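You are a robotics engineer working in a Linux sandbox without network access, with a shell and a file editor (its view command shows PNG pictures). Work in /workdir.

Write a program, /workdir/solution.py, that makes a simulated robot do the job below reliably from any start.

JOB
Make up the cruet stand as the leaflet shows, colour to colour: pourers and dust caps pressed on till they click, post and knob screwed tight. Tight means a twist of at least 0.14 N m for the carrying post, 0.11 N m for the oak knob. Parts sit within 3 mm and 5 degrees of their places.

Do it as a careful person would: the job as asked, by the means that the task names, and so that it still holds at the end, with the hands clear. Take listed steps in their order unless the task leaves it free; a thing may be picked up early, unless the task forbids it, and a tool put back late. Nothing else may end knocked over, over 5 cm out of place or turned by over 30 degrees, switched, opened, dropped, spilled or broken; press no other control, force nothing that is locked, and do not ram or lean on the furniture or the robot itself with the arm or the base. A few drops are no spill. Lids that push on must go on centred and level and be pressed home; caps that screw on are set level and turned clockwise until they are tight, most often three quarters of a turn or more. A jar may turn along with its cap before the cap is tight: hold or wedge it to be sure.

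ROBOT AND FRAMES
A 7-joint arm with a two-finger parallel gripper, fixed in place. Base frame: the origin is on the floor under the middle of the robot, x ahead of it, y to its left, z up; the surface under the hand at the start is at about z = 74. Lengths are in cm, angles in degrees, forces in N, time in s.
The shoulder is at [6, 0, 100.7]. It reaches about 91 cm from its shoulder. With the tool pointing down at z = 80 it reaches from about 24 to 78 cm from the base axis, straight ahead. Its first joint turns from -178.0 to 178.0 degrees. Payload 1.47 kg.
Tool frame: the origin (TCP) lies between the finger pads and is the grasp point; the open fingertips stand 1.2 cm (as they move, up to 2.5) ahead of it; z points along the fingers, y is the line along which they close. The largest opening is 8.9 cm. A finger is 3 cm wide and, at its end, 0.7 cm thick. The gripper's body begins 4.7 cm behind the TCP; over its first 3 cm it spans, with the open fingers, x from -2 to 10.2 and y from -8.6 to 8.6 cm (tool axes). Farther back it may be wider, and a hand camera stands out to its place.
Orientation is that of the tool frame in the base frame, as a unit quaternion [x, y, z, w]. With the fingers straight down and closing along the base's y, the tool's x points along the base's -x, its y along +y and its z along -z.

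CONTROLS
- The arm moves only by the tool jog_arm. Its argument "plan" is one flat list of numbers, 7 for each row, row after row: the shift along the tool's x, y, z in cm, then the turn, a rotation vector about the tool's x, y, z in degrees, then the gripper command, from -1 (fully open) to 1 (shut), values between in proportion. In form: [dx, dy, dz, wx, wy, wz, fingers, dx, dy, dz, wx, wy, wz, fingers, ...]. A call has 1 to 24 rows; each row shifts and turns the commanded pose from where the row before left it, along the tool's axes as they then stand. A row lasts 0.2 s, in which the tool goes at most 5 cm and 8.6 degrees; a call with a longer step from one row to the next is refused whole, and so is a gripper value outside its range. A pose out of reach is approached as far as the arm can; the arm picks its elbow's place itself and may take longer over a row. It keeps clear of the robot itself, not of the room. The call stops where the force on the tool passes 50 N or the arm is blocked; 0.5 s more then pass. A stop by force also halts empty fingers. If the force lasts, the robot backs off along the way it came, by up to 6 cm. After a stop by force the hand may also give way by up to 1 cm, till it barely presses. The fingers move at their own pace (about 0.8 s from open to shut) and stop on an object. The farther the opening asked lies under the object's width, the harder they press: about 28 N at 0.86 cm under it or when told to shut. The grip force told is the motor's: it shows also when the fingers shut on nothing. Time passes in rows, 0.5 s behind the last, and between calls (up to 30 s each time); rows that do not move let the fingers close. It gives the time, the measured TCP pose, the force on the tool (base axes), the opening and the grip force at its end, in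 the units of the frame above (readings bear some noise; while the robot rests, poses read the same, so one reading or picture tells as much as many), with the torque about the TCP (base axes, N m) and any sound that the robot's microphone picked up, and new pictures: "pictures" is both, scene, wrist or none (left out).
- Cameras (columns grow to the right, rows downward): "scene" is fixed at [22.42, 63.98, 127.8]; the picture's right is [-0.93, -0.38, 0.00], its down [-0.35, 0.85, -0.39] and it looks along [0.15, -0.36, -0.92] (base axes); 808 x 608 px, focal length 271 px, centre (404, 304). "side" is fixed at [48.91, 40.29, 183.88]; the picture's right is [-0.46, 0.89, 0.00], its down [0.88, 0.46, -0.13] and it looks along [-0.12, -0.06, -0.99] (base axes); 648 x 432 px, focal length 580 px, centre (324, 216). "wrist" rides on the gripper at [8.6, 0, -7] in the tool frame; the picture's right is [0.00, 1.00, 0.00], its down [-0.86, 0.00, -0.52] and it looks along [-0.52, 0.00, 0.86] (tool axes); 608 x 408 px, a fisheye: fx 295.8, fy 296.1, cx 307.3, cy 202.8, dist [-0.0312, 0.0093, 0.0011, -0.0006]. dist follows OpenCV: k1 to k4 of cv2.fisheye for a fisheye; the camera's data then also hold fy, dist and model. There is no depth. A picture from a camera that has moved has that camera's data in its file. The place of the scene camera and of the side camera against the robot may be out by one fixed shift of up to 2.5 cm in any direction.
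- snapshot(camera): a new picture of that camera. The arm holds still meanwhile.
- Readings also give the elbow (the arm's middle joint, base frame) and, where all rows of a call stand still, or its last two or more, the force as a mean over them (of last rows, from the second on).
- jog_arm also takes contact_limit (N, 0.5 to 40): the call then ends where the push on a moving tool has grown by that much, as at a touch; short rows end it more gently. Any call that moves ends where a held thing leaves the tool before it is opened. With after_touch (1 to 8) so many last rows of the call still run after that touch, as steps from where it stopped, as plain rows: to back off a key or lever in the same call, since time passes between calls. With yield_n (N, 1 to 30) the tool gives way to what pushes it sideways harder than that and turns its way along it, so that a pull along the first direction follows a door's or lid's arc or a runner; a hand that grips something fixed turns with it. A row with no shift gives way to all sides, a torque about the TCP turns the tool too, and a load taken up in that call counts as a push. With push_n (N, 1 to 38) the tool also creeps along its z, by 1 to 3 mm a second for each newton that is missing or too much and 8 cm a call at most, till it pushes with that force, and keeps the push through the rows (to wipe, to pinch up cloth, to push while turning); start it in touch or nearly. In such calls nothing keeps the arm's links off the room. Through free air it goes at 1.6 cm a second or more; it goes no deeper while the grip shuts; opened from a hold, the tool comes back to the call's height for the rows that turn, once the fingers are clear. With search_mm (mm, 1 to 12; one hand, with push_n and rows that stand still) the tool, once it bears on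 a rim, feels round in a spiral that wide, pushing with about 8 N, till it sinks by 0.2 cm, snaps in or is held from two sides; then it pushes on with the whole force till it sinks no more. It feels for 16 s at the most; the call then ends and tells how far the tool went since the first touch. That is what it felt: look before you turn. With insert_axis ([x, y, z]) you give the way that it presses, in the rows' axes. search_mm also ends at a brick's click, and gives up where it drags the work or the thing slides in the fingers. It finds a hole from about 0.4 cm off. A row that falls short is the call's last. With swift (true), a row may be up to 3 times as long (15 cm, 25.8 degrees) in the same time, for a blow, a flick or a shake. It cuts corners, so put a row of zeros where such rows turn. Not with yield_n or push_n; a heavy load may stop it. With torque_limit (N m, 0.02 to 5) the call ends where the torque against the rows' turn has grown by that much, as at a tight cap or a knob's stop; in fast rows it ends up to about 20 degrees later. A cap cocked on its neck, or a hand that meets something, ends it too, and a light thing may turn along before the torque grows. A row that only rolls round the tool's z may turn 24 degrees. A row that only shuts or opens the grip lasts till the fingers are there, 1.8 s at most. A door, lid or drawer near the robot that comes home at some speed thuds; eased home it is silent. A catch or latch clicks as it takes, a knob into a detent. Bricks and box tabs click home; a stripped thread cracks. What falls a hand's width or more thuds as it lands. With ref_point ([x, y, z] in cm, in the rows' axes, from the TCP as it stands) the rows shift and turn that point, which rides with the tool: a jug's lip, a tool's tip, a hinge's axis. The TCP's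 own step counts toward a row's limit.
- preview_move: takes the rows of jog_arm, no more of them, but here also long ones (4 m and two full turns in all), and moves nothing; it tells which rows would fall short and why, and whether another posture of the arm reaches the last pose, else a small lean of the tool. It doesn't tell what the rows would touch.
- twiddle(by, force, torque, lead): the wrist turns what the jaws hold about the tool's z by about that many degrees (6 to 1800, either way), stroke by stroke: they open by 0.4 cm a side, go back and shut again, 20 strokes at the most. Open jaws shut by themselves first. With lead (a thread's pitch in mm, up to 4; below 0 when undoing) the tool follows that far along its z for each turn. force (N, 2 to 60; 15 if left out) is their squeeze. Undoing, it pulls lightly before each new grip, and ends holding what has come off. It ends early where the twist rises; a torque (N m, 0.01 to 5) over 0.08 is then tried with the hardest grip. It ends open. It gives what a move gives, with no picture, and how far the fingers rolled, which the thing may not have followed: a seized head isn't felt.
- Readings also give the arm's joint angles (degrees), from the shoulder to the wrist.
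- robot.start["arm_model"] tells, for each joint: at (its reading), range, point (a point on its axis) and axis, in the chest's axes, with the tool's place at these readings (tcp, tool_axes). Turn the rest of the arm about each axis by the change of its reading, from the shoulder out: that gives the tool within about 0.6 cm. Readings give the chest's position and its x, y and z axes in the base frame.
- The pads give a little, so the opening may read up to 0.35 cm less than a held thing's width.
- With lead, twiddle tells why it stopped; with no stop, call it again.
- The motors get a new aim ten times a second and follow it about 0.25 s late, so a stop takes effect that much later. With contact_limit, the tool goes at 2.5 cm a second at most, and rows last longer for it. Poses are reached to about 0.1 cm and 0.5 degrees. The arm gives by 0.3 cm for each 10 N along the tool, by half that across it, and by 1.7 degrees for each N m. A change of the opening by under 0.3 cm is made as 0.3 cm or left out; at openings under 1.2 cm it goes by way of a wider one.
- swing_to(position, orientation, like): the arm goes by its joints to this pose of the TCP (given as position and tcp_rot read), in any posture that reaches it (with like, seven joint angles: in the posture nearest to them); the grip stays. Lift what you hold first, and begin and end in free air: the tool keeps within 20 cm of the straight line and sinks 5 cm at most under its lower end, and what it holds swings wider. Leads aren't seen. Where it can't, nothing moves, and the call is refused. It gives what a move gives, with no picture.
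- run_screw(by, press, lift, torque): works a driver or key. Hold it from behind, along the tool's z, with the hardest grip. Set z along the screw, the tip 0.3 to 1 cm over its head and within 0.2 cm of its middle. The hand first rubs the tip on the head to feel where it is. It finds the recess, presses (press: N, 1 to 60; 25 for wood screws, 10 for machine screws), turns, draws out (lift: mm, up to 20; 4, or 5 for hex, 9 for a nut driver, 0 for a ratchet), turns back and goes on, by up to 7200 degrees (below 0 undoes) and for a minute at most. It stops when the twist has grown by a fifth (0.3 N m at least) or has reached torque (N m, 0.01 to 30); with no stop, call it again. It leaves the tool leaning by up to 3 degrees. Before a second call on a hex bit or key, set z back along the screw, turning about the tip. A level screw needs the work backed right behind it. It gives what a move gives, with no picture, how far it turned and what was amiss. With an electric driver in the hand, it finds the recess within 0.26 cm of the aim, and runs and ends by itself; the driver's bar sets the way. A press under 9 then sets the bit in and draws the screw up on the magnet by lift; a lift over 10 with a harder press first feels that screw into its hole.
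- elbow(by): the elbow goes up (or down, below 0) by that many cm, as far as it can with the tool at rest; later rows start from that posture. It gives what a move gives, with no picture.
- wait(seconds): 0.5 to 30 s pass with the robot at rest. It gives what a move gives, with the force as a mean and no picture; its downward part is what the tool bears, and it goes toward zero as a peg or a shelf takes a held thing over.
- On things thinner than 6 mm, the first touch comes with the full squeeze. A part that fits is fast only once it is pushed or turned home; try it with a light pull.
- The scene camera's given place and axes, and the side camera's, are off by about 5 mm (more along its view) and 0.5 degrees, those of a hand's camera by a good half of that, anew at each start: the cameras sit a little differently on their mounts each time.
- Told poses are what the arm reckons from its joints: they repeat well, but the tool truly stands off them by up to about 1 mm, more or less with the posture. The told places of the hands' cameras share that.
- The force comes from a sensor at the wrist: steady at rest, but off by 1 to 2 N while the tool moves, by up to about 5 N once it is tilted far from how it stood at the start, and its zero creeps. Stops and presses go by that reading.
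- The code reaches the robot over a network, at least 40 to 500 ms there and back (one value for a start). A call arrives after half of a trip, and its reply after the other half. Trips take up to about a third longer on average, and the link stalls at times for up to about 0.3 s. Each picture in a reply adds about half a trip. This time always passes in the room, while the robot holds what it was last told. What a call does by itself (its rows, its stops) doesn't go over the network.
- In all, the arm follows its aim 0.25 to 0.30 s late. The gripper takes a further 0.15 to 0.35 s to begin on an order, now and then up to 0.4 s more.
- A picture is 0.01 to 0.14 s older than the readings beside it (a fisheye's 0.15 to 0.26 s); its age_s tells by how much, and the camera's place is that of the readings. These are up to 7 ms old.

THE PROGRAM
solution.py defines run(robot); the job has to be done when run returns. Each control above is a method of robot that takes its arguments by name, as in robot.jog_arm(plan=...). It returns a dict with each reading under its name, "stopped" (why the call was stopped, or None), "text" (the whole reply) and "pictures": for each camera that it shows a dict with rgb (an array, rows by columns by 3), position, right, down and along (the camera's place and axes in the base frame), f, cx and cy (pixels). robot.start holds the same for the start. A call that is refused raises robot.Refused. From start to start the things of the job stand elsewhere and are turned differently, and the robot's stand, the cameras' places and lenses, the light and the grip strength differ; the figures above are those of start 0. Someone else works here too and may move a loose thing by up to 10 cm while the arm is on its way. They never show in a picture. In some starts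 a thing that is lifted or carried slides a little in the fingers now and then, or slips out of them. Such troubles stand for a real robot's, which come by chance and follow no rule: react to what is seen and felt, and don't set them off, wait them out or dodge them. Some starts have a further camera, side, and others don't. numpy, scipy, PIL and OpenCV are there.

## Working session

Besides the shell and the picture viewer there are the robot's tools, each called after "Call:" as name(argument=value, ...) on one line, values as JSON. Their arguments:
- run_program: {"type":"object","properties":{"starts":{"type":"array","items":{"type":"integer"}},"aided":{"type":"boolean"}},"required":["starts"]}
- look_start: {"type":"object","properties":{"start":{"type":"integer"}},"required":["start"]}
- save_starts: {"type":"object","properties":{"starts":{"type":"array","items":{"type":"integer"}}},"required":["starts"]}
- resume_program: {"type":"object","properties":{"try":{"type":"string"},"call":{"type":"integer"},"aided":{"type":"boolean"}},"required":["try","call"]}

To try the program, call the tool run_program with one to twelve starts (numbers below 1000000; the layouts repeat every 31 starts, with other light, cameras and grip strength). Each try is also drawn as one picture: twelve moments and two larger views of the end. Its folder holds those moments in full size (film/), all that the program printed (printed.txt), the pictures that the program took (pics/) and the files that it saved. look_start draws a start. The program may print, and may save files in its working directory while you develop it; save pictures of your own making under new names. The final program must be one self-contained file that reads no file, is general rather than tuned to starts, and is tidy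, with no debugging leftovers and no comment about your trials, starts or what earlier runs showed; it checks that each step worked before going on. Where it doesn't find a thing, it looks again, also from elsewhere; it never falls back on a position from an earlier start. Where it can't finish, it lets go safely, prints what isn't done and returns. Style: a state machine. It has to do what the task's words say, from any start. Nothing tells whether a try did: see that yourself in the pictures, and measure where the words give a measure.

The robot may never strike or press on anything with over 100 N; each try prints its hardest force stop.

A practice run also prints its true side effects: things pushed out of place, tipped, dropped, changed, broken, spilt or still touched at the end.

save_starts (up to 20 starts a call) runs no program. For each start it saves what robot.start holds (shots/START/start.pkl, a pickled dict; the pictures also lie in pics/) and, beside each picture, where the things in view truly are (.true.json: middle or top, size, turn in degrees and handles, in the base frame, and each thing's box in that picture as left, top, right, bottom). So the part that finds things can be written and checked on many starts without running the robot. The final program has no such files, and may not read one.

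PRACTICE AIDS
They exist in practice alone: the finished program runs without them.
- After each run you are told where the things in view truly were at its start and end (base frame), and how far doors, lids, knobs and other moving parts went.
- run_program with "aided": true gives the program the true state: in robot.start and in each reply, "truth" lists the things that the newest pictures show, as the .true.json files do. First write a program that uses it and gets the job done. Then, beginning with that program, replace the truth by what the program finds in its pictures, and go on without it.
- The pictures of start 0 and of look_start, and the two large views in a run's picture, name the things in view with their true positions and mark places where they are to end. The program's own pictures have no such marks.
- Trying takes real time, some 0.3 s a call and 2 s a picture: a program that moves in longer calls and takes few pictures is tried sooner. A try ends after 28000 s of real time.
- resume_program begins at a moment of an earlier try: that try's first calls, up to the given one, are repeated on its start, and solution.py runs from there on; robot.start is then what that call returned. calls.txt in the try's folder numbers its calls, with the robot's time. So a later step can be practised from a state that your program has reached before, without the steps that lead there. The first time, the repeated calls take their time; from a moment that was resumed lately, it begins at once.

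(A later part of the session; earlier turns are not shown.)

View /workdir/tmp/a130.png

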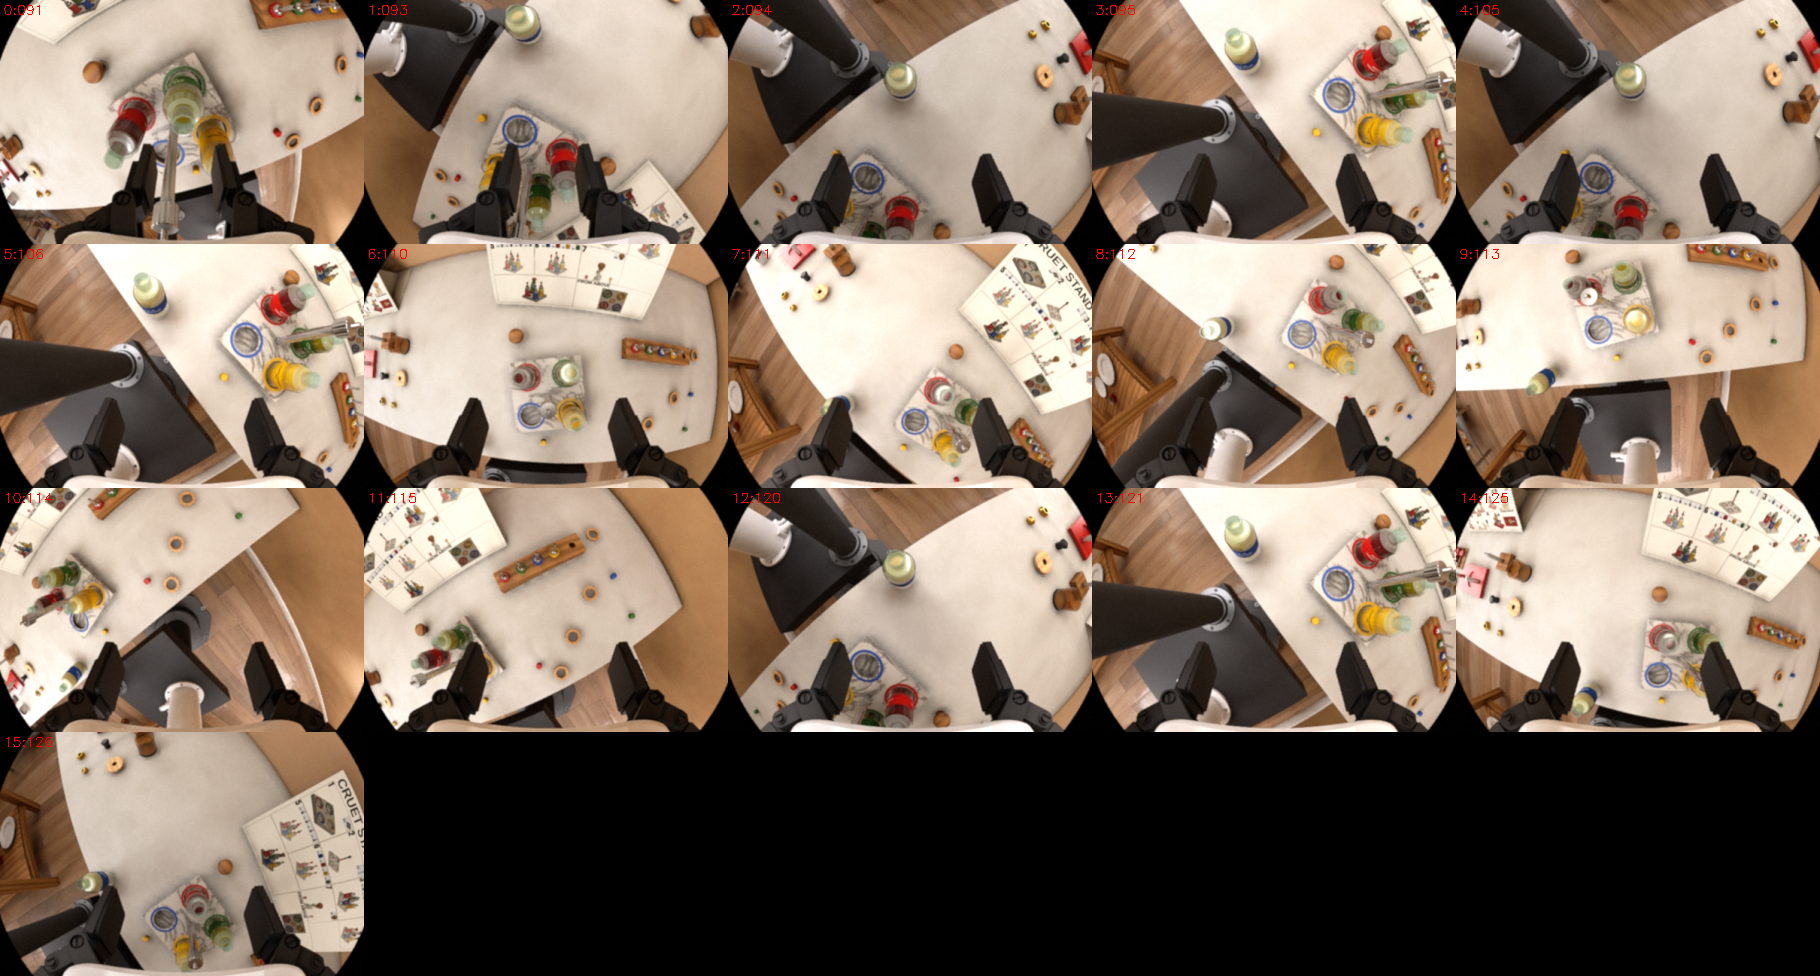

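View /workdir/tmp/a123.png

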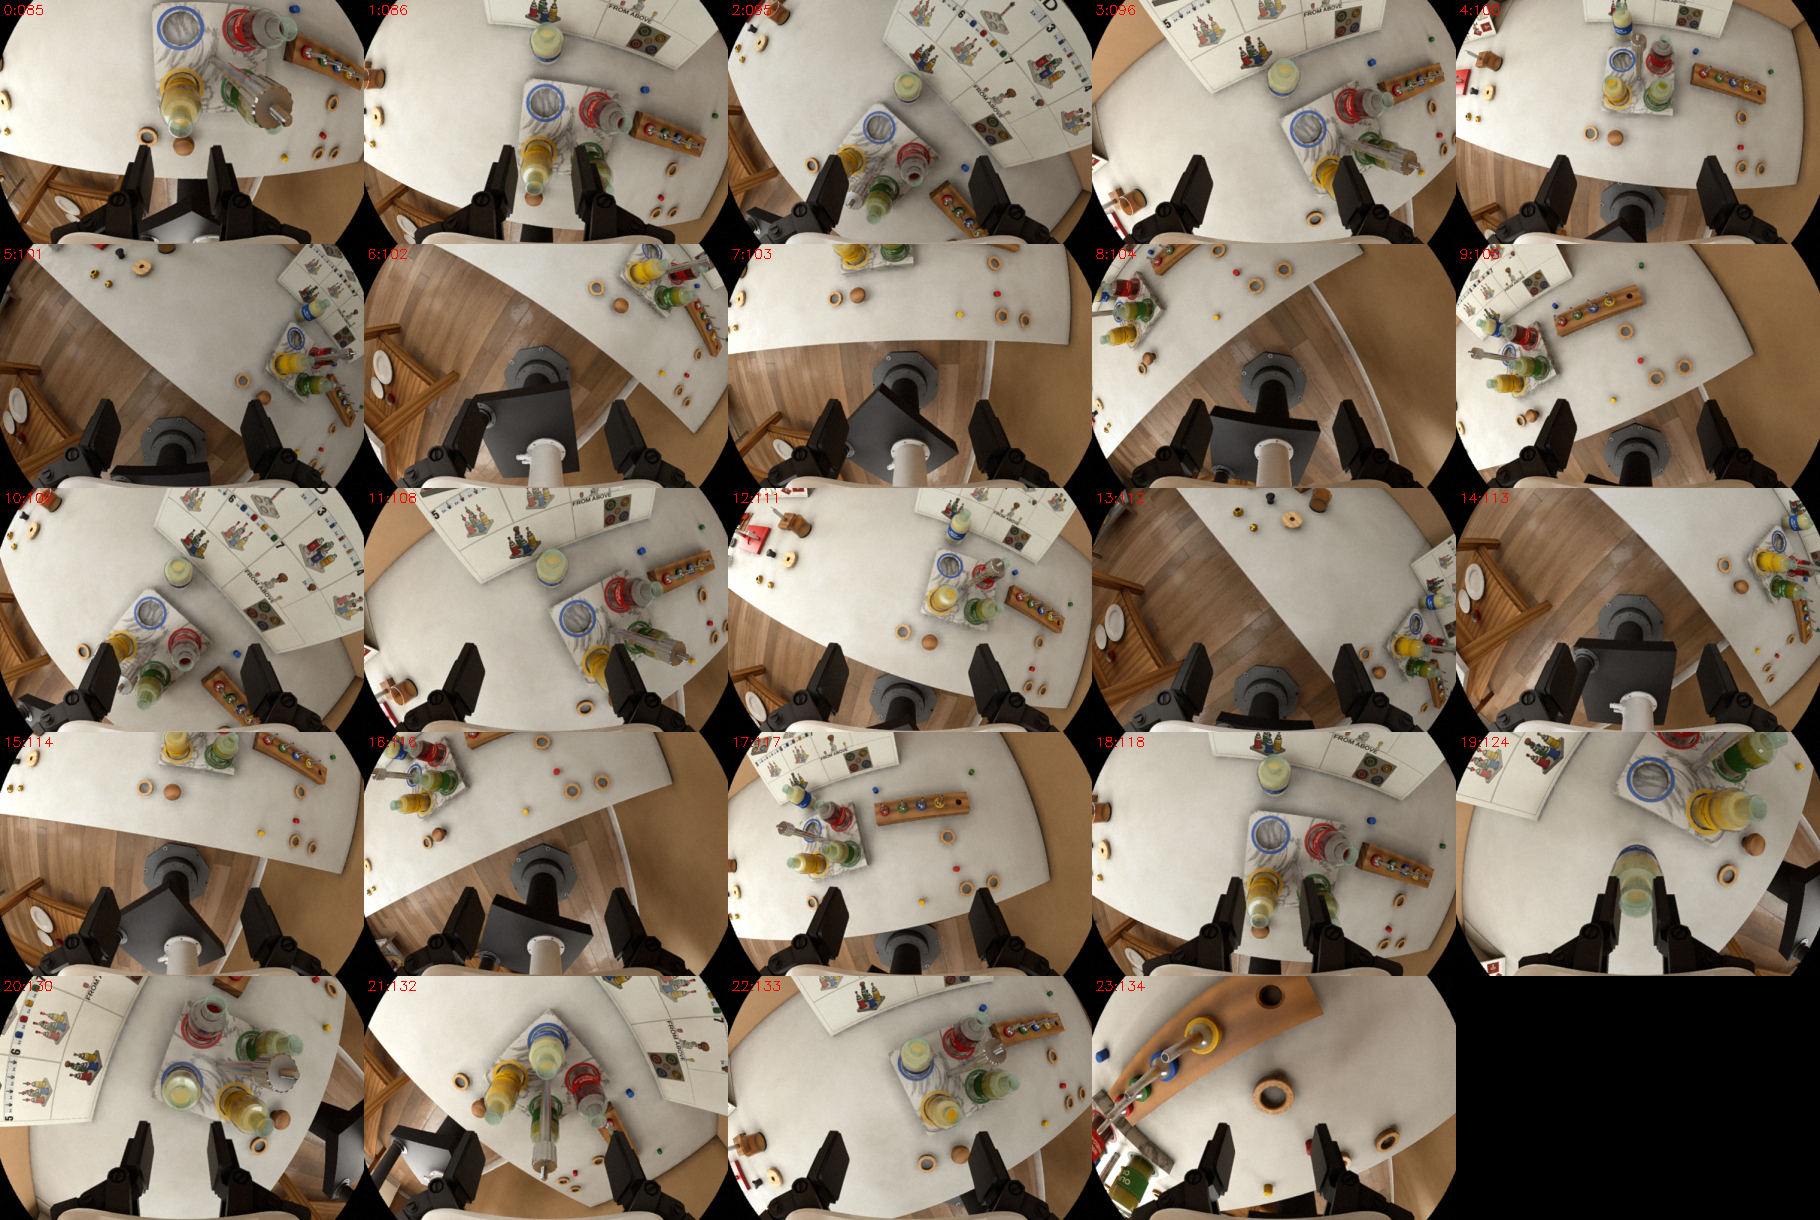

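```bash
cd /workdir && cat src/a_head.py src/b_vision.py
```

```text
"""Makes up the cruet stand in the leaflet's order: post, cruets, collars, pourers, dust caps, knob.

The job is a state machine (class Job). After survey, each part goes through

    choose -> approach -> take -> carry -> insert -> (press or screw) -> check

Where a step doesn't work out, search, inspect, drag, park, push and slipped lead back into
that round. finish lets go of what is held and takes the hand clear.
"""
import itertools
import math
from collections import Counter
from contextlib import suppress
from dataclasses import dataclass, replace

import cv2
import numpy as np
from scipy.ndimage import center_of_mass
from scipy.spatial.transform import Rotation

# Lengths are in cm, angles in degrees unless a name says otherwise.
TABLE = 74.0
UP = np.array([0.0, 0.0, 1.0])
COLOURS = ("blue", "red", "yellow", "green")


class Trouble(Exception):
    """The job can't go on."""


class Stuck(Trouble):
    """The arm didn't get to a pose."""


class Slipped(Exception):
    """The part is no longer in the fingers as it was taken."""


def unit(v):
    return v / np.maximum(np.linalg.norm(v, axis=-1, keepdims=True), 1e-9)


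def wrap(angle):
    """The same angle between -180 and 180."""
    return (angle + 180.0) % 360.0 - 180.0


def heading(angle):
    """The level direction that has this bearing."""
    return np.array([math.cos(math.radians(angle)), math.sin(math.radians(angle)), 0.0])


def bearing(v):
    """The angle of a direction from the x axis, as seen from above."""
    return math.degrees(math.atan2(v[1], v[0]))


def turn(vector):
    """The rotation matrix of a rotation vector in degrees."""
    return cv2.Rodrigues(np.radians(np.asarray(vector, float)))[0]


def tipped(tilt, yaw):
    """The axes of something that is tilted from upright towards a bearing."""
    return turn(tilt * heading(yaw + 90))


def at_height(point, z):
    return np.array([point[0], point[1], z], float)


def gap(a, b):
    """The distance between two points as seen from above."""
    return math.hypot(a[0] - b[0], a[1] - b[1])


# ---------------------------------------------------------------- pictures

# Hue at which a tint begins, is full, begins to fade and ends; least saturation.
TINTS = {
    "red": ((-24, -14, 11, 19), 0.38),
    "wood": ((12, 21, 35, 40), 0.26),
    "yellow": ((30, 35, 56, 66), 0.38),
    "green": ((66, 82, 135, 155), 0.24),
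    "blue": ((190, 205, 240, 255), 0.28),
}


class View:
    """A picture of the hand camera, balanced so that the table is white."""

    def __init__(self, picture, fix=np.zeros(6)):
        self.told_axes = np.array([picture[k] for k in ("right", "down", "along")], float).T
        self.told_origin = np.array(picture["position"], float)
        self.focal = np.array([picture["f"], picture.get("fy", picture["f"])], float)
        self.centre = np.array([picture["cx"], picture["cy"]], float)
        self.dist = picture.get("dist") if picture.get("model") == "fisheye" else None
        self.correct(fix)
        rgb = np.asarray(picture["rgb"], np.float32)[..., :3]
        some = rgb[::4, ::4].reshape(-1, 3)
        high, low = some.max(1), some.min(1)
        pale = some[(high > 90) & (high < 252) & (high - low < 0.27 * high)]
        if len(pale) > 200:
            white = np.median(pale[pale.max(1) >= np.percentile(pale.max(1), 30)], axis=0)
        else:
            white = np.full(3, 200, np.float32)
        self.rgb = cv2.GaussianBlur(rgb / white, (0, 0), 0.6)
        hue, self.saturation, self.value = cv2.split(cv2.cvtColor(self.rgb, cv2.COLOR_RGB2HSV))
        self.hue = (hue + 60) % 360 - 60
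        self.maps = {}

    def correct(self, fix):
        """Applies the camera's shift and turn on its mount."""
        self.origin = self.told_origin + self.told_axes @ fix[:3]
        self.axes = self.told_axes @ turn(fix[3:])

    def _bend(self, angle):
        k, s = self.dist, angle * angle
        return 1 + s * (k[0] + s * (k[1] + s * (k[2] + s * k[3])))

    def project(self, points):
        d = (points - self.origin) @ self.axes
        if self.dist is None:
            return self.centre + self.focal * d[..., :2] / np.maximum(d[..., 2:], 1e-3)
        off = np.maximum(np.hypot(d[..., :1], d[..., 1:2]), 1e-9)
        angle = np.minimum(np.arctan2(off, d[..., 2:]), 1.7)
        return self.centre + self.focal * d[..., :2] * angle * self._bend(angle) / off

    def ray(self, pixels):
        flat = (np.asarray(pixels, float) - self.centre) / self.focal
        if self.dist is None:
            return unit(np.concatenate([flat, np.ones_like(flat[..., :1])], -1)) @ self.axes.T
        angle = bent = np.linalg.norm(flat, axis=-1, keepdims=True)
        for _ in range(5):
            angle = bent / self._bend(angle)
        return np.concatenate([unit(flat) * np.sin(angle), np.cos(angle)], -1) @ self.axes.T

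    def hit(self, pixels, z):
        """Where the pixels' rays meet the level z; far away for rays that don't."""
        d = self.ray(pixels)
        return self.origin + d * (self.origin[2] - z) / np.maximum(-d[..., 2:], 1e-3)

    def scale(self, point):
        """Pixels for each cm at a point."""
        return self.focal[0] / np.linalg.norm(point - self.origin)

    def tint(self, name):
        """The saturation of the pixels that have this hue."""
        if name not in self.maps:
            a, b, c, d = TINTS[name][0]
            window = np.clip(np.minimum((self.hue - a) / (b - a), (d - self.hue) / (d - c)), 0, 1)
            self.maps[name] = self.saturation * window * np.clip((self.value - 0.08) / 0.08, 0, 1)
        return self.maps[name]

    def edges(self, points, along, blur):
        """From 1, where an edge runs through a point in the direction along, to -1 where one runs across."""
        # Directions in the picture are complex numbers; squared, they are alike for both sides of an edge.
        if "grain" not in self.maps:
            red, _, blue = cv2.split(np.log(self.rgb + 0.15))
            slopes = np.array([cv2.Sobel(s, -1, 1, 0) + 1j * cv2.Sobel(s, -1, 0, 1) for s in (blue, 2 * (red - blue))])
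            grain = -np.sum(slopes ** 2, 0) / (np.sum(abs(slopes) ** 2, 0) + 0.15)
            self.maps["grain"] = np.dstack([grain.real, grain.imag])
        grain = cv2.GaussianBlur(self.maps["grain"], (0, 0), np.clip(blur * self.scale(points[0, 0]), 0.7, 6))
        pixels = self.project(points)
        ways = unit(self.project(points + 0.01 * along) - pixels) @ [1, -1j]
        return np.real(np.nan_to_num(self.read(grain, pixels)) @ [1, 1j] * ways ** 2)

    @staticmethod
    def read(image, pixels):
        """Values at an array of pixels with two leading axes; NaN outside the picture."""
        pixels = pixels.astype(np.float32)
        return cv2.remap(image, pixels[..., 0], pixels[..., 1], cv2.INTER_LINEAR, borderValue=(math.nan,) * 3)


class Shape:
    """A round part, by its profile of (radius, height) corners, anticlockwise.

    A profile of two corners is a painted band on a larger body.
    """

    def __init__(self, *profile, count=48):
        self.profile = np.array(profile, float)
        self.painted = len(profile) == 2
        self.middle = self.profile[:, 1].mean()
        self.radius = self.profile[:, 0].max()
        self.around = np.linspace(-math.pi, math.pi, count, endpoint=False)

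    def _covered(self, marks, eye):
        """Which marks have the solid itself before or behind them."""
        angle, r, z = marks[:, :3].T
        points = np.stack([r * np.cos(angle), r * np.sin(angle), z], 1)[:, None]
        sight = points + np.arange(-3, 3, 0.2)[:, None] * unit(points - eye)
        radius = np.interp(sight[..., 2], self.profile[:, 1], self.profile[:, 0], 0, 0)
        return np.any(np.hypot(sight[..., 0], sight[..., 1]) < radius - 0.12, 1)

    def outline(self, eye):
        """Points of the outline seen from eye, with their tangents and outward directions."""
        distance, towards = math.hypot(eye[0], eye[1]), math.atan2(eye[1], eye[0])
        corners, marks = self.profile, []
        steps = np.roll(corners, -1, 0) - corners
        along = unit(steps)
        normal = along[:, ::-1] * [1, -1]
        offset = normal[:, 1] * (eye[2] - corners[:, 1]) - normal[:, 0] * corners[:, 0]
        facing = normal[:, :1] * distance * np.cos(self.around) + offset[:, None] > 0
        for i, (r, z) in enumerate(corners):
            if self.painted:
                rim, out = facing[0], -along[i]
            else:
                rim, out = facing[i] != facing[i - 1], normal[i] + normal[i - 1]
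            if r > 0 and (self.painted or np.dot(along[i], normal[i - 1]) < 0):
                marks += [(a, r, z, 1, 0, 0, *out) for a in self.around[rim]]
            if abs(offset[i]) < abs(normal[i, 0]) * distance and not (self.painted and i) and normal[i, 0] > 0:
                edge = math.acos(-offset[i] / (normal[i, 0] * distance))
                length = np.linalg.norm(steps[i]) * math.sin(math.atan2(distance, abs(eye[2] - z)))
                count = round(length / self.radius * len(self.around) / (2 * math.pi))
                for share, a in itertools.product((np.arange(count) + 0.5) / max(count, 1), (edge, -edge)):
                    marks.append((a, *(corners[i] + share * steps[i]), 0, *along[i], *normal[i]))
        m = np.array(marks).reshape(-1, 8)
        if corners[0, 0] == 0:
            m = m[~self._covered(m, np.array([distance, 0, eye[2]]))]
        c, s = np.cos(m[:, 0] + towards), np.sin(m[:, 0] + towards)
        return (np.stack([m[:, 1] * c, m[:, 1] * s, m[:, 2]], 1),
                np.stack([m[:, 4] * c - m[:, 3] * s, m[:, 4] * s + m[:, 3] * c, m[:, 5]], 1),
                np.stack([m[:, 6] * c, m[:, 6] * s, m[:, 7]], 1))


def find_edges(view, shape, tint, origin, axes, reach):
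    """Looks across a shape's outline for where its tint ends.

    Gives the outline's points (in the shape's frame), their normals in the picture,
    the edges found, and for each whether it is a true edge.
    """
    points, tangents, outward = shape.outline((view.origin - origin) @ axes)
    if not len(points):
        return points, np.zeros((0, 2)), np.zeros((0, 2)), np.zeros(0, bool)
    nudged = np.stack([points, points + 0.01 * tangents, points + 0.01 * outward])
    pixels, ahead, beyond = view.project(nudged @ axes.T + origin)
    normals = unit((ahead - pixels)[:, ::-1] * [1, -1])
    normals *= np.where(np.sum(normals * (beyond - pixels), 1) < 0, -1, 1)[:, None]

    def across(image, offsets):
        return view.read(image, pixels[:, None] + offsets[..., None] * normals[:, None])

    offsets = np.arange(-reach - 1, reach + 1.1, 0.5)
    values = across(view.tint(tint), offsets)
    fall = np.nan_to_num(values[:, :-4] - values[:, 4:])
    best = np.argmax(fall * np.exp(-0.5 * (offsets[2:-2] / (1.3 * reach)) ** 2), 1)
    rows, least = np.arange(len(points)), TINTS[tint][1]
    true = (fall[rows, best] > 0.3 * least) & (values[rows, best] > 0.8 * least)
    # The tint tells which edge it is; the plain colours tell where it lies.
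    near = offsets[best + 2, None] + np.arange(-2.5, 3.1, 0.5)
    colours = np.nan_to_num(across(view.rgb, near))
    change = colours[:, 3:] - colours[:, :-3]
    steep = np.einsum("nkc,nc->nk", change, colours[:, 9] - colours[:, 2])
    weight = np.maximum(steep - 0.6 * steep.max(1, keepdims=True), 1e-9)
    shift = np.sum(weight * (near[:, :-3] + 0.75), 1) / weight.sum(1)
    return points, normals, pixels + shift[:, None] * normals, true


def settle(scene, start, spread, reaches=(6, 3, 2)):
    """Fits parameters so that the outlines of scene(parameters) lie on the edges in the pictures.

    scene gives a list of (view, shape, tint, origin, axes); spread tells how far each parameter
    may be from its start. Returns the parameters and, for each outline, the share that was found.
    """
    start, spread = np.array(start, float), np.array(spread, float)
    values, free = start.copy(), np.flatnonzero(spread)

    def misses(trial):
        return [np.sum((view.project(e[0] @ axes.T + origin) - e[2]) * e[1], 1)
                for (view, _, _, origin, axes), e in zip(scene(trial), edges)]

    for reach in reaches:
        edges = [find_edges(*item, reach) for item in scene(values)]
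        true = np.concatenate([e[3] for e in edges])
        miss = np.concatenate(misses(values))
        slope = np.stack([(np.concatenate(misses(values + 0.01 * np.eye(len(values))[i])) - miss) / 0.01
                          for i in free], 1) * spread[free]
        step, drift = np.zeros(len(free)), ((values - start)[free] / spread[free])
        for width in np.geomspace(reach, max(0.5, reach / 5), 5):
            weight = 0.5 * true / (1 + ((miss + slope @ step) / width) ** 2) ** 2
            step = -np.linalg.solve(slope.T * weight @ slope + np.eye(len(free)), slope.T * weight @ miss + drift)
        values[free] += step * spread[free]
    found = [np.sum(e[3] * np.exp(-(m / 1.2) ** 2)) / max(len(m), 1) for m, e in zip(misses(values), edges)]
    return values, np.array(found)
```

```bash
cd /workdir && cat src/c_parts.py src/d_room.py
```

```text
# ---------------------------------------------------------------- the parts

BASE_TOP = TABLE + 2.9
WELLS = {"blue": (4.7, -4.7, 0), "red": (-4.7, -4.7, 0), "yellow": (4.7, 4.7, 0), "green": (-4.7, 4.7, 0)}
RING = Shape((3.39, 0), (2.84, 0))
LEVEL = np.eye(3)
LEAFLET_SLOPE = math.tan(math.radians(30))


@dataclass(frozen=True)
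class Kind:
    """A sort of part. Heights are of its foot, or counted up from its foot."""

    name: str
    rest: float            # where it waits
    entry: float           # where it first meets the stand
    seat: float            # where it ends
    hold: float            # the fingertips when it is gripped upright
    waist: float           # the middle of what is gripped
    width: float           # between the fingers
    body: tuple            # cylinders (radius, top) that cover it
    shape: Shape = None    # its coloured or wooden piece, as far as it shows when it waits
    area: tuple = None     # least and most of that piece that a camera sees, in cm2
    likeness: float = 0    # least share of that piece's outline to believe in it
    whole: Shape = None    # all of that piece
    tilts: tuple = (0,)    # at which it comes to rest after a fall
    torque: float = 0      # N m to screw it home
    lead: float = 0        # of its thread, in mm
    turns: float = 0       # that its thread takes
    clicks: bool = False

    @property
    def length(self):
        return self.body[-1][1]

    @property
    def balls(self):
        """Balls (height, radius) along its axis that cover it."""
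        bottoms = [0] + [top for _, top in self.body]
        return [(height, radius) for (radius, top), bottom in zip(self.body, bottoms)
                for height in np.linspace(min(bottom + radius, top), top, math.ceil((top - bottom) / 2) + 1)]

    def foot_height(self, tilt):
        """Of its foot over what it rests on at this tilt."""
        lying = self.body[0][0] - self.waist * math.cos(math.radians(tilt))
        return {0: 0, 180: self.length}.get(abs(tilt), lying)


POST = Kind("post", rest=74.5, entry=78.2, seat=76.8, hold=16.5, waist=17.7, width=2.27,
            body=((1.2, 19.0), (0.3, 20.4)), likeness=0.33, tilts=(0, 88.3), torque=0.2, lead=1.0, turns=4)
CRUET = Kind("cruet", rest=TABLE, entry=76.9, seat=75.2, hold=11.7, waist=12.7, width=2.27,
             body=((2.45, 11.0), (1.3, 13.8)), shape=Shape((2.41, 4.0), (2.42, 7.87)), area=(2, 70), likeness=0.45,
             tilts=(0, 90))
COLLAR = Kind("collar", rest=TABLE, entry=89.0, seat=86.4, hold=0.05, waist=0.6, width=3.94, body=((2.0, 1.1),),
              shape=Shape((1.27, 0.1), (1.97, 0.15), (2.02, 1.1), (1.25, 1.1)), area=(4, 16), likeness=0.6)
POURER = Kind("pourer", rest=75.4, entry=89.0, seat=87.2, hold=1.8, waist=2.35, width=2.6,
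              body=((1.3, 3.3), (0.45, 7.2)), shape=Shape((0, 2.0), (1.28, 2.0), (1.28, 2.85), (0, 2.85)),
              area=(0.8, 9), likeness=0.35, tilts=(0, 90), clicks=True,
              whole=Shape((0, 0), (0.72, 0), (0.87, 0.4), (0.87, 1.8), (1.28, 1.81), (1.28, 2.85), (0, 2.85)))
CAP = Kind("cap", rest=TABLE, entry=94.4, seat=93.0, hold=0.5, waist=0.9, width=1.47, body=((0.75, 1.8),),
           shape=Shape((0, 0), (0.71, 0), (0.74, 1.62), (0.55, 1.82), (0, 1.82), count=32),
           area=(1.1, 4.5), likeness=0.65, tilts=(0, 90, 180), clicks=True)
KNOB = Kind("knob", rest=TABLE, entry=97.2, seat=96.0, hold=1.4, waist=2.87, width=3.82, body=((1.9, 4.33),),
            shape=Shape((0, 0), (1.08, 0), (1.08, 1.4), (1.69, 2.03), (1.92, 2.87), (1.72, 3.78), (0.96, 4.12),
                        (0, 4.33)),
            area=(7, 19), likeness=0.6, tilts=(0, 71, 180), torque=0.16, lead=0.7, turns=6)
# Marks with a weight for whether the post has an edge there: lengthwise (height, offset), and round its top (radius).
POST_SIDES = np.array([(height, side * offset, weight / 23) for heights, offset, weight in (
    (np.linspace(0.6, 16, 7), 0.6, 1), (np.linspace(0.6, 16, 7), 1.2, -0.4), ((17.3, 18, 18.8), 1.1, 1.5),
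    ((17.3, 18, 18.8), 1.7, -0.7), ((0,), 0.3, -1), ((16.9, 19.2), 0.85, -1), ((-1, 21), 0.6, -0.7))
    for height in heights for side in (1, -1)])
POST_RIMS = ((0.3, 0.4), (0.65, -0.4), (1.05, 0.8), (1.5, -0.65))
RACK = {"red": 0.0, "green": 4.5, "blue": 9.0, "yellow": 13.5, None: 18.8}


@dataclass(eq=False)
class Part:
    """One part; its colour is that of the well it belongs to."""

    kind: Kind
    colour: str = None
    foot: np.ndarray = None
    tilt: float = 0.0
    yaw: float = 0.0       # the bearing towards which it is tilted
    astray: bool = False   # it was dropped or put down, and may rest any way round
    fitted: bool = False

    def __str__(self):
        return f"{self.kind.name} ({self.colour})" if self.colour else self.kind.name

    @property
    def tint(self):
        return "wood" if self.kind in (COLLAR, KNOB) else self.colour

    @property
    def shape(self):
        return self.kind.whole if self.astray and self.kind.whole else self.kind.shape

    @property
    def lies(self):
        return 45 < abs(self.tilt) < 135

    @property
    def racked(self):
        return self.kind.rest > TABLE and not self.astray

    @property
    def raised(self):
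        """Whether it rests in the rack or on the stand rather than on the table."""
        return self.foot[2] - self.kind.foot_height(self.tilt) > TABLE + 0.3

    @property
    def lift(self):
        """How far it has to rise to be clear."""
        return 3.3 if self.raised else 2.0

    @property
    def up(self):
        return tipped(self.tilt, self.yaw)[:, 2]

    @property
    def waist(self):
        return self.foot + self.kind.waist * self.up

    def at(self, foot, tilt=0.0, yaw=0.0):
        """The same part, thought of as being there."""
        return replace(self, foot=foot, tilt=tilt, yaw=yaw)

    def adopt(self, other):
        self.foot, self.tilt, self.yaw = other.foot, other.tilt, other.yaw

    def item(self, view):
        """Its outline in a view, as settle takes it."""
        return view, self.shape, self.tint, self.foot, tipped(self.tilt, self.yaw)

    def blocks(self):
        """The obstacles that cover it."""
        if not self.tilt:
            return [block(self.foot, radius, self.foot[2] + top) for radius, top in self.kind.body]
        centres = [(self.foot + height * self.up, radius) for height, radius in self.kind.balls]
        return [block(centre, radius, centre[2] + radius) for centre, radius in centres]


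def plan_grid(x, y, z):
    """A grid of points at the level z."""
    return np.stack([*np.meshgrid(x, y, indexing="ij"), np.full((len(x), len(y)), z)], -1)


def spot_base(view):
    """Looks for the four coloured rings; gives x, y and turn of the base, or None."""
    grid = plan_grid(np.arange(-60, 90, 0.4), np.arange(-75, 90, 0.4), BASE_TOP)
    pixels = view.project(grid)
    radius = np.hypot(*np.mgrid[-13:14, -13:14]) * 0.4
    ring, beside = abs(radius - 3.1) < 0.45, (abs(radius - 3.1) > 0.9) & (radius < 5.2)
    kernel = np.float32(ring / ring.sum() - beside / beside.sum())
    likeness = {}
    for colour in COLOURS:
        tinted = np.clip(np.nan_to_num(view.read(view.tint(colour), pixels)) / TINTS[colour][1] * 2 - 0.7, 0, 1)
        likeness[colour] = np.clip(cv2.dilate(cv2.filter2D(tinted, -1, kernel), np.ones((3, 3))), 0, None) ** 0.5
    best, found = 0.47, None
    for yaw in range(-180, 180, 5):
        score = sum(np.roll(likeness[c], -np.round(turn(yaw * UP) @ WELLS[c] / 0.4).astype(int)[:2], (0, 1))
                    for c in COLOURS) / 4
        if score.max() > best:
            best, found = score.max(), np.array([*grid[np.unravel_index(score.argmax(), score.shape)][:2], yaw])
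    return found


def rings(view, base):
    """The outlines of the base's coloured rings in a view, as settle takes them."""
    return [(view, RING, c, at_height(base, BASE_TOP) + turn(base[2] * UP) @ WELLS[c], LEVEL) for c in COLOURS]


def calibrate(views, base):
    """Finds the base and how the camera sits on its mount, from several views of the rings."""
    def scene(values):
        for view in views:
            view.correct(values[3:])
        return [item for view in views for item in rings(view, values[:3])]

    values, found = settle(scene, [*base, 0, 0, 0, 0, 0, 0], [1, 1, 3, 0.3, 0.3, 0.6, 0.3, 0.3, 0.3], (9, 6, 4, 2, 2))
    return values[:3], values[3:], found


def shows_right_end(cap, view):
    """From 1, where the end of a cap that faces the camera is open or shut as it should be, to -1."""
    axes = tipped(cap.tilt, cap.yaw)
    facing = unit(view.origin - cap.waist) @ axes[:, 2]
    ring = np.array([heading(angle) for angle in range(0, 360, 45)])
    points = cap.foot + (np.array([0.15 * ring, 0.6 * ring]) + (facing > 0) * cap.kind.length * UP) @ axes.T
    middle, rim = view.read(view.value, view.project(points)).mean(1)
    shut = np.clip(np.nan_to_num(middle / max(rim, 0.01), nan=0.75) / 0.2 - 3.75, -1, 1)
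    return shut * np.clip(3 * facing, -1, 1)


def shows_neck(cruet, view):
    """From 1, where the pale green neck of a cruet is where it should be, to 0."""
    points = cruet.waist + np.linspace(-0.6, 0.6, 5)[None, :, None] * cruet.up
    red, green, _ = np.nan_to_num(view.read(view.rgb, view.project(points))).mean((0, 1))
    return np.clip((green - red) / 0.06, 0, 1)


def locate(guess, views, spread=0.5, rise=0.0):
    """Fits a part near where it is thought to be; gives it as seen, and the share of its outline in each view."""
    def posed(p):
        return guess.at(p[:3] - guess.kind.waist * tipped(guess.tilt, p[3])[:, 2], guess.tilt, p[3])

    reach = min(max(spread * max(view.scale(guess.foot) for view in views), 3), 10)
    values, found = settle(lambda p: [*map(posed(p).item, views)], [*guess.waist, guess.yaw],
                           [spread, spread, rise, 15 * guess.lies], (reach, 0.6 * reach, 2))
    seen = posed(values)
    if seen.kind is CAP and seen.astray:
        found *= [0.85 + 0.2 * shows_right_end(seen, view) for view in views]
    if seen.kind is CRUET and seen.lies:
        found *= [0.6 + 0.6 * shows_neck(seen, view) for view in views]
    return seen, found


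def agreement(part, views):
    """How well the two best views show a part here, though each may see it a little aside."""
    fits = [locate(part, [view], 0.2) for view in views]
    return np.mean(sorted(found[0] * math.exp(-gap(seen.waist, part.waist) ** 2) for seen, found in fits)[-2:])


def blobs(part, view):
    """The middle and the area, in pixels, of each patch that has this part's tint."""
    tint = view.tint(part.tint)
    mask = np.uint8(tint > TINTS[part.tint][1])
    if part.kind is COLLAR and part.astray:
        # Where it touches other wood, its hole still tells it apart.
        _, _, holes, middles = cv2.connectedComponentsWithStats(1 - mask)
        yield from zip(middles[1:], 3 * holes[1:, cv2.CC_STAT_AREA])
    count, labels, boxes, _ = cv2.connectedComponentsWithStats(mask)
    for label in range(1, count):
        left, top, width, height, area = boxes[label]
        if 12 <= area <= 25000:
            window = np.s_[top:top + height, left:left + width]
            patch = labels[window] == label
            if part.astray or not part.shape.painted:
                yield np.array(center_of_mass(patch))[::-1] + (left, top), area
            if part.shape.painted:
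                purest = np.maximum(patch * tint[window] - 0.8 * np.percentile(tint[window][patch], 95), 0)
                yield np.array(center_of_mass(purest))[::-1] + (left, top), area


def spot(part, view, plausible):
    """All ways in which the picture seems to show this part, as pairs of the part seen and how well it fits."""
    kind, shape, sightings = part.kind, part.shape, []
    stances = list(itertools.product((TABLE, BASE_TOP), kind.tilts)) if part.astray else [(kind.rest, 0)]
    for (pixel, area), (floor, tilt) in itertools.product(blobs(part, view), stances):
        middle = view.hit(pixel, floor + kind.foot_height(tilt) + shape.middle * math.cos(math.radians(tilt)))
        if shape.painted and not tilt:
            middle = middle + 0.8 * shape.radius * unit(at_height(middle - view.origin, 0))
        if kind.area[0] < area / view.scale(middle) ** 2 < kind.area[1] and plausible(middle, floor):
            guesses = [part.at(middle - shape.middle * tipped(tilt, yaw)[:, 2], tilt, yaw)
                       for yaw in range(0, 360, 30 if 0 < tilt < 180 else 360)]
            fits = [locate(guess, [view], 0.5 * shape.radius) for guess in guesses]
            sightings += sorted(((seen, found[0]) for seen, found in fits), key=lambda fit: fit[1])[-2:]
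    return sightings


def shows_post(view, feet, ups, blur):
    """How well a picture shows the post in each of these poses, which are all upright or all lying."""
    axes = np.stack([ups, unit(np.cross(ups, feet - view.origin))], 1)
    sides = view.edges(feet[:, None] + POST_SIDES[:, :2] @ axes, ups[:, None], blur) @ POST_SIDES[:, 2]
    if ups[0, 2] < 1:
        return sides
    tops, ring = feet[:, None] + 19.2 * UP, np.array([heading(angle) for angle in range(0, 360, 30)])
    return sides / 2 + sum(weight * view.edges(tops + radius * ring, np.cross(UP, ring), blur / 2).mean(1)
                           for radius, weight in POST_RIMS)


def spot_leaflet(views, base):
    """Finds the leaning leaflet by the layout of its print; gives its foot's middle and its bearing."""
    def patches(*boxes):
        return np.array([(aside + a * wide, height + b * high) for aside, height, wide, high in boxes
                         for a in (-1, 0, 1) for b in (-1, 0, 1)])

    printed = patches((-10, 4.5, 2.7, 2.4), (-10, 4.5, 1.5, 1.5), (10, 4, 1.7, 0.9),
                      (15.3, 19.3, 2.5, 0.8), (-5, 19.3, 1.7, 1))
    blank = patches(*[(aside, 4.4, 2.6, 2.3) for aside in (-16.8, -3.3, 3.4, 16.8)], (-15, 12, 3, 2))
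    aside, height = np.vstack([printed, blank]).T
    weights = np.concatenate([np.full(len(printed), 1.0), np.full(len(blank), -1.0)])
    inks = [cv2.GaussianBlur(np.clip((0.65 - view.rgb.min(2)) / 0.25, 0, 1) - 0.5, (0, 0), 2) for view in views]
    best = np.array([bearing(base), 26.0, 0.0])
    for spans, steps in (((60, 19, 32), (4, 1.5, 1.5)), ((4, 2, 2), (1, 0.4, 0.4))):
        angles, depths, shifts = (middle + np.arange(-span, span + 0.1, step)
                                  for middle, span, step in zip(best, spans, steps))
        trials, scores = np.array(list(itertools.product(depths, shifts))), []
        for angle in angles:
            out, left = heading(angle), heading(angle + 90)
            sheet = aside[:, None] * left + height[:, None] * (UP + LEAFLET_SLOPE * out)
            points = at_height(base, TABLE) + (trials @ [out, left])[:, None] + sheet
            inked = sum(np.nan_to_num(view.read(ink, view.project(points))) for view, ink in zip(views, inks))
            scores.append(inked @ weights)
        i, j = np.unravel_index(np.argmax(scores), np.shape(scores))
        best = np.array([angles[i], *trials[j]])
    return at_height(base, TABLE) + best[1:] @ [heading(best[0]), heading(best[0] + 90)], best[0]


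# ---------------------------------------------------------------- room to move in
# A pose is (x, y, z, twist, pitch). At twist 0 the camera is on the side away from the
# shoulder; pitch tips the fingers towards the camera's side.

SHOULDER = np.array([6.0, 0.0, 100.7])
UPPER_ARM, FOREARM, STRETCH, FOLD = 29.8, 35.1, 63.9, 17.0
LEAST_PITCH, MOST_PITCH = -41, 71
MAST, MAST_RADIUS = np.array([-10.5, 16.5]), 3.0
MAST_AZIMUTH = 105     # further left, the forearm passes the robot's mast only with the elbow swung right
OPEN = 8.88
FINGERTIP = 2.5        # ahead of the TCP, with the fingers nearly shut
MARGIN = 0.4           # the least room in which to take or fit a part
CAMERA = np.array([8.6, 0.0, -7.0])


def azimuth(points):
    """The bearing of points from the shoulder."""
    points = np.asarray(points, float)
    return np.degrees(np.arctan2(points[..., 1] - SHOULDER[1], points[..., 0] - SHOULDER[0]))


def pose_at(point, twist=0.0, pitch=0.0):
    return np.array([*point[:3], twist, pitch], float)


def raised(pose, by):
    return pose + [0, 0, by, 0, 0]


def shifted(poses, by):
    """The poses moved along the table, with the hand turned as before."""
    moved = poses + [*by, 0, 0]
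    moved[..., 3] += azimuth(moved) - azimuth(poses)
    return moved


def tool_axes(poses):
    """The tool's x, y and z, as columns, at each pose."""
    yaw, pitch = np.radians(azimuth(poses) - poses[..., 3]), np.radians(poses[..., 4:5])
    level = np.stack([np.cos(yaw), np.sin(yaw), 0 * yaw], -1)
    return np.stack([level * np.cos(pitch) + UP * np.sin(pitch), np.cross(-UP, level),
                     level * np.sin(pitch) - UP * np.cos(pitch)], -1)


def between(a, b, step):
    """Poses from a (left out) to b, at most step cm and 8 degrees apart."""
    angle = abs(b[3] - a[3]) + abs(b[4] - a[4]) + 1.3 * abs(wrap(azimuth(b) - azimuth(a)))
    count = max(1, math.ceil(np.linalg.norm(b[:3] - a[:3]) / step), math.ceil(angle / 8.0))
    return a + np.outer(np.arange(1, count + 1) / count, b - a)


def hand_balls(width):
    """Balls (x, y, z, radius) in the tool's frame that cover the hand."""
    half = width / 2
    tip = math.sqrt(5.7 ** 2 - (half - 0.8) ** 2) - 3.18
    balls = [(9.2, 0, -7.6, 2.4), (6.3, 0, -10.5, 1.5), (0, 0, -10.5, 3.8), (0, 0, -14.5, 4.6),
             (-4.5, 0, -14.5, 3.0), (0, 0, -20, 4.8), (0, 0, -25, 5.0)]
    for s in (1, -1):
        balls += [(0, 1.8 * s, -6.9, 2.3), (0, s * (half + 2.4), -5.6, 2.0), (0, s * (half / 2 + 3.6), -9, 1.8),
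                  (0, s * (half + 1.0), tip - 3.6, 1.6), (0, s * (half + 0.45), tip - 0.5, 0.55)]
        balls += [(x, s * (half + 0.45), tip - back, 0.55) for x in (-1, 1) for back in (0.5, 1.7)]
    return np.array(balls, float)


def block(centre, radius, top, half=(0, 0), yaw=0):
    """An obstacle: an upright cylinder, or a box with half sides."""
    return (centre[0], centre[1], radius, top, *half, math.cos(math.radians(yaw)), math.sin(math.radians(yaw)))


def distance(blocks, points):
    """From each point to the nearest block."""
    x, y, radius, top, half_x, half_y, c, s = np.array(blocks, np.float32).reshape(-1, 8).T
    points = points.astype(np.float32)
    dx, dy = points[..., :1] - x, points[..., 1:2] - y
    u, v = np.maximum(abs(dx * c + dy * s) - half_x, 0), np.maximum(abs(dy * c - dx * s) - half_y, 0)
    aside, above = np.maximum(np.sqrt(u * u + v * v) - radius, 0), np.maximum(points[..., 2:] - top, 0)
    return np.sqrt(np.min(aside * aside + above * above, -1, initial=1e4))


class Space:
    """Tells how much room the arm has, with its opening and its load, and finds ways."""

    def __init__(self, blocks, walls, width, load=()):
        self.blocks, self.walls = np.array(blocks), walls
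        self.hand = hand_balls(width)
        self.load = np.array(load, float).reshape(-1, 4)

    def room(self, poses):
        """The least clearance at each pose; negative where the pose is out of reach."""
        axes, tcp = tool_axes(poses), poses[:, :3]
        along, out = axes[:, :, 2], at_height(-SHOULDER, 0) + tcp * [1, 1, 0]
        wrist = tcp - 24.7 * along - 7.6 * unit(out - along * np.sum(out * along, 1, keepdims=True))
        span = np.linalg.norm(wrist - SHOULDER, axis=1, keepdims=True)
        line = (wrist - SHOULDER) / span
        part = (span ** 2 + UPPER_ARM ** 2 - FOREARM ** 2) / (2 * span)
        rise = np.sqrt(np.maximum(UPPER_ARM ** 2 - part ** 2, 0))
        elbow = SHOULDER + part * line + rise * unit(UP - line * line[:, 2:])
        balls = np.vstack([self.hand, self.load])
        centres = np.concatenate([tcp[:, None] + balls[:, :3] @ axes.transpose(0, 2, 1),
                                  wrist[:, None] + np.linspace(0, 0.84, 7)[:, None] * (elbow - wrist)[:, None]], 1)
        radii = np.concatenate([balls[:, 3], [6.0] + [5.2] * 6])
        things = np.minimum(distance(self.blocks, centres), self.walls(centres)) - radii
        table = (centres[..., 2] - radii - TABLE)[:, radii > 1]
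        mast = (np.linalg.norm(centres[..., :2] - MAST, axis=2) - MAST_RADIUS - radii)[:, :len(balls) + 1]
        reach = np.column_stack([STRETCH - span, span - FOLD, np.linalg.norm(out, axis=1) - 20,
                                 poses[:, 4] - LEAST_PITCH, MOST_PITCH - poses[:, 4]])
        return np.hstack([things, table, mast, MARGIN + 4 * reach]).min(1)

    def way(self, start, goal, height_cost=0.0, margin=2.0):
        """The corners of a way from start to goal that keeps this margin, except near its ends; or None.

        Where there is no room at its beginning, it first leads straight up.
        """
        lifts = np.array([raised(start, by) for by in range(9)])
        start = lifts[np.minimum(self.room(lifts), 0).argmax()]
        ends = np.array([start, goal])
        tight = np.maximum(self.room(ends), -2)

        def clear(pairs):
            runs = [between(a, b, 2.0) for a, b in pairs]
            poses = np.vstack(runs)
            from_ends = np.linalg.norm(poses[:, None, :3] - ends[:, :3], axis=2)
            need = np.min(tight + 0.04 * margin ** 2 * from_ends, 1, initial=margin)
            spare = self.room(poses) - need
            return np.minimum.reduceat(spare, np.cumsum([0] + [len(r) for r in runs[:-1]])) > -0.15

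        def cost(a, b):
            length = np.linalg.norm(b[..., :3] - a[..., :3], axis=-1) + 0.5 * abs(b[..., 3] - a[..., 3]) / 8
            return length * (1 + height_cost * ((a[..., 2] + b[..., 2]) / 2 - TABLE))

        sides = []
        for end in ends:
            out, left = heading(azimuth(end)), heading(azimuth(end) + 90)
            levels = [z for z in {end[2], *ends[:, 2], end[2] + 3, end[2] + 8, 101, 107, 115} if z >= end[2]]
            corners = [pose_at(at_height(end[:3] + a * out + b * left, z), *end[3:])
                       for a in (0, 7, -7, -16, -27) for b in (0, 10, -10) for z in levels]
            sides.append(np.array(corners)[clear([(end, c) for c in corners])])
        first, last = sides
        order = np.argsort(cost(start, first)[:, None] + cost(first[:, None], last) + cost(last, goal), axis=None)
        for batch in np.array_split(order, len(order) // 25 + 1):
            pairs = [(first[i // len(last)], last[i % len(last)]) for i in batch]
            for pair in itertools.compress(pairs, clear(pairs) if pairs else ()):
                return [start, *pair, goal]
        return None
```

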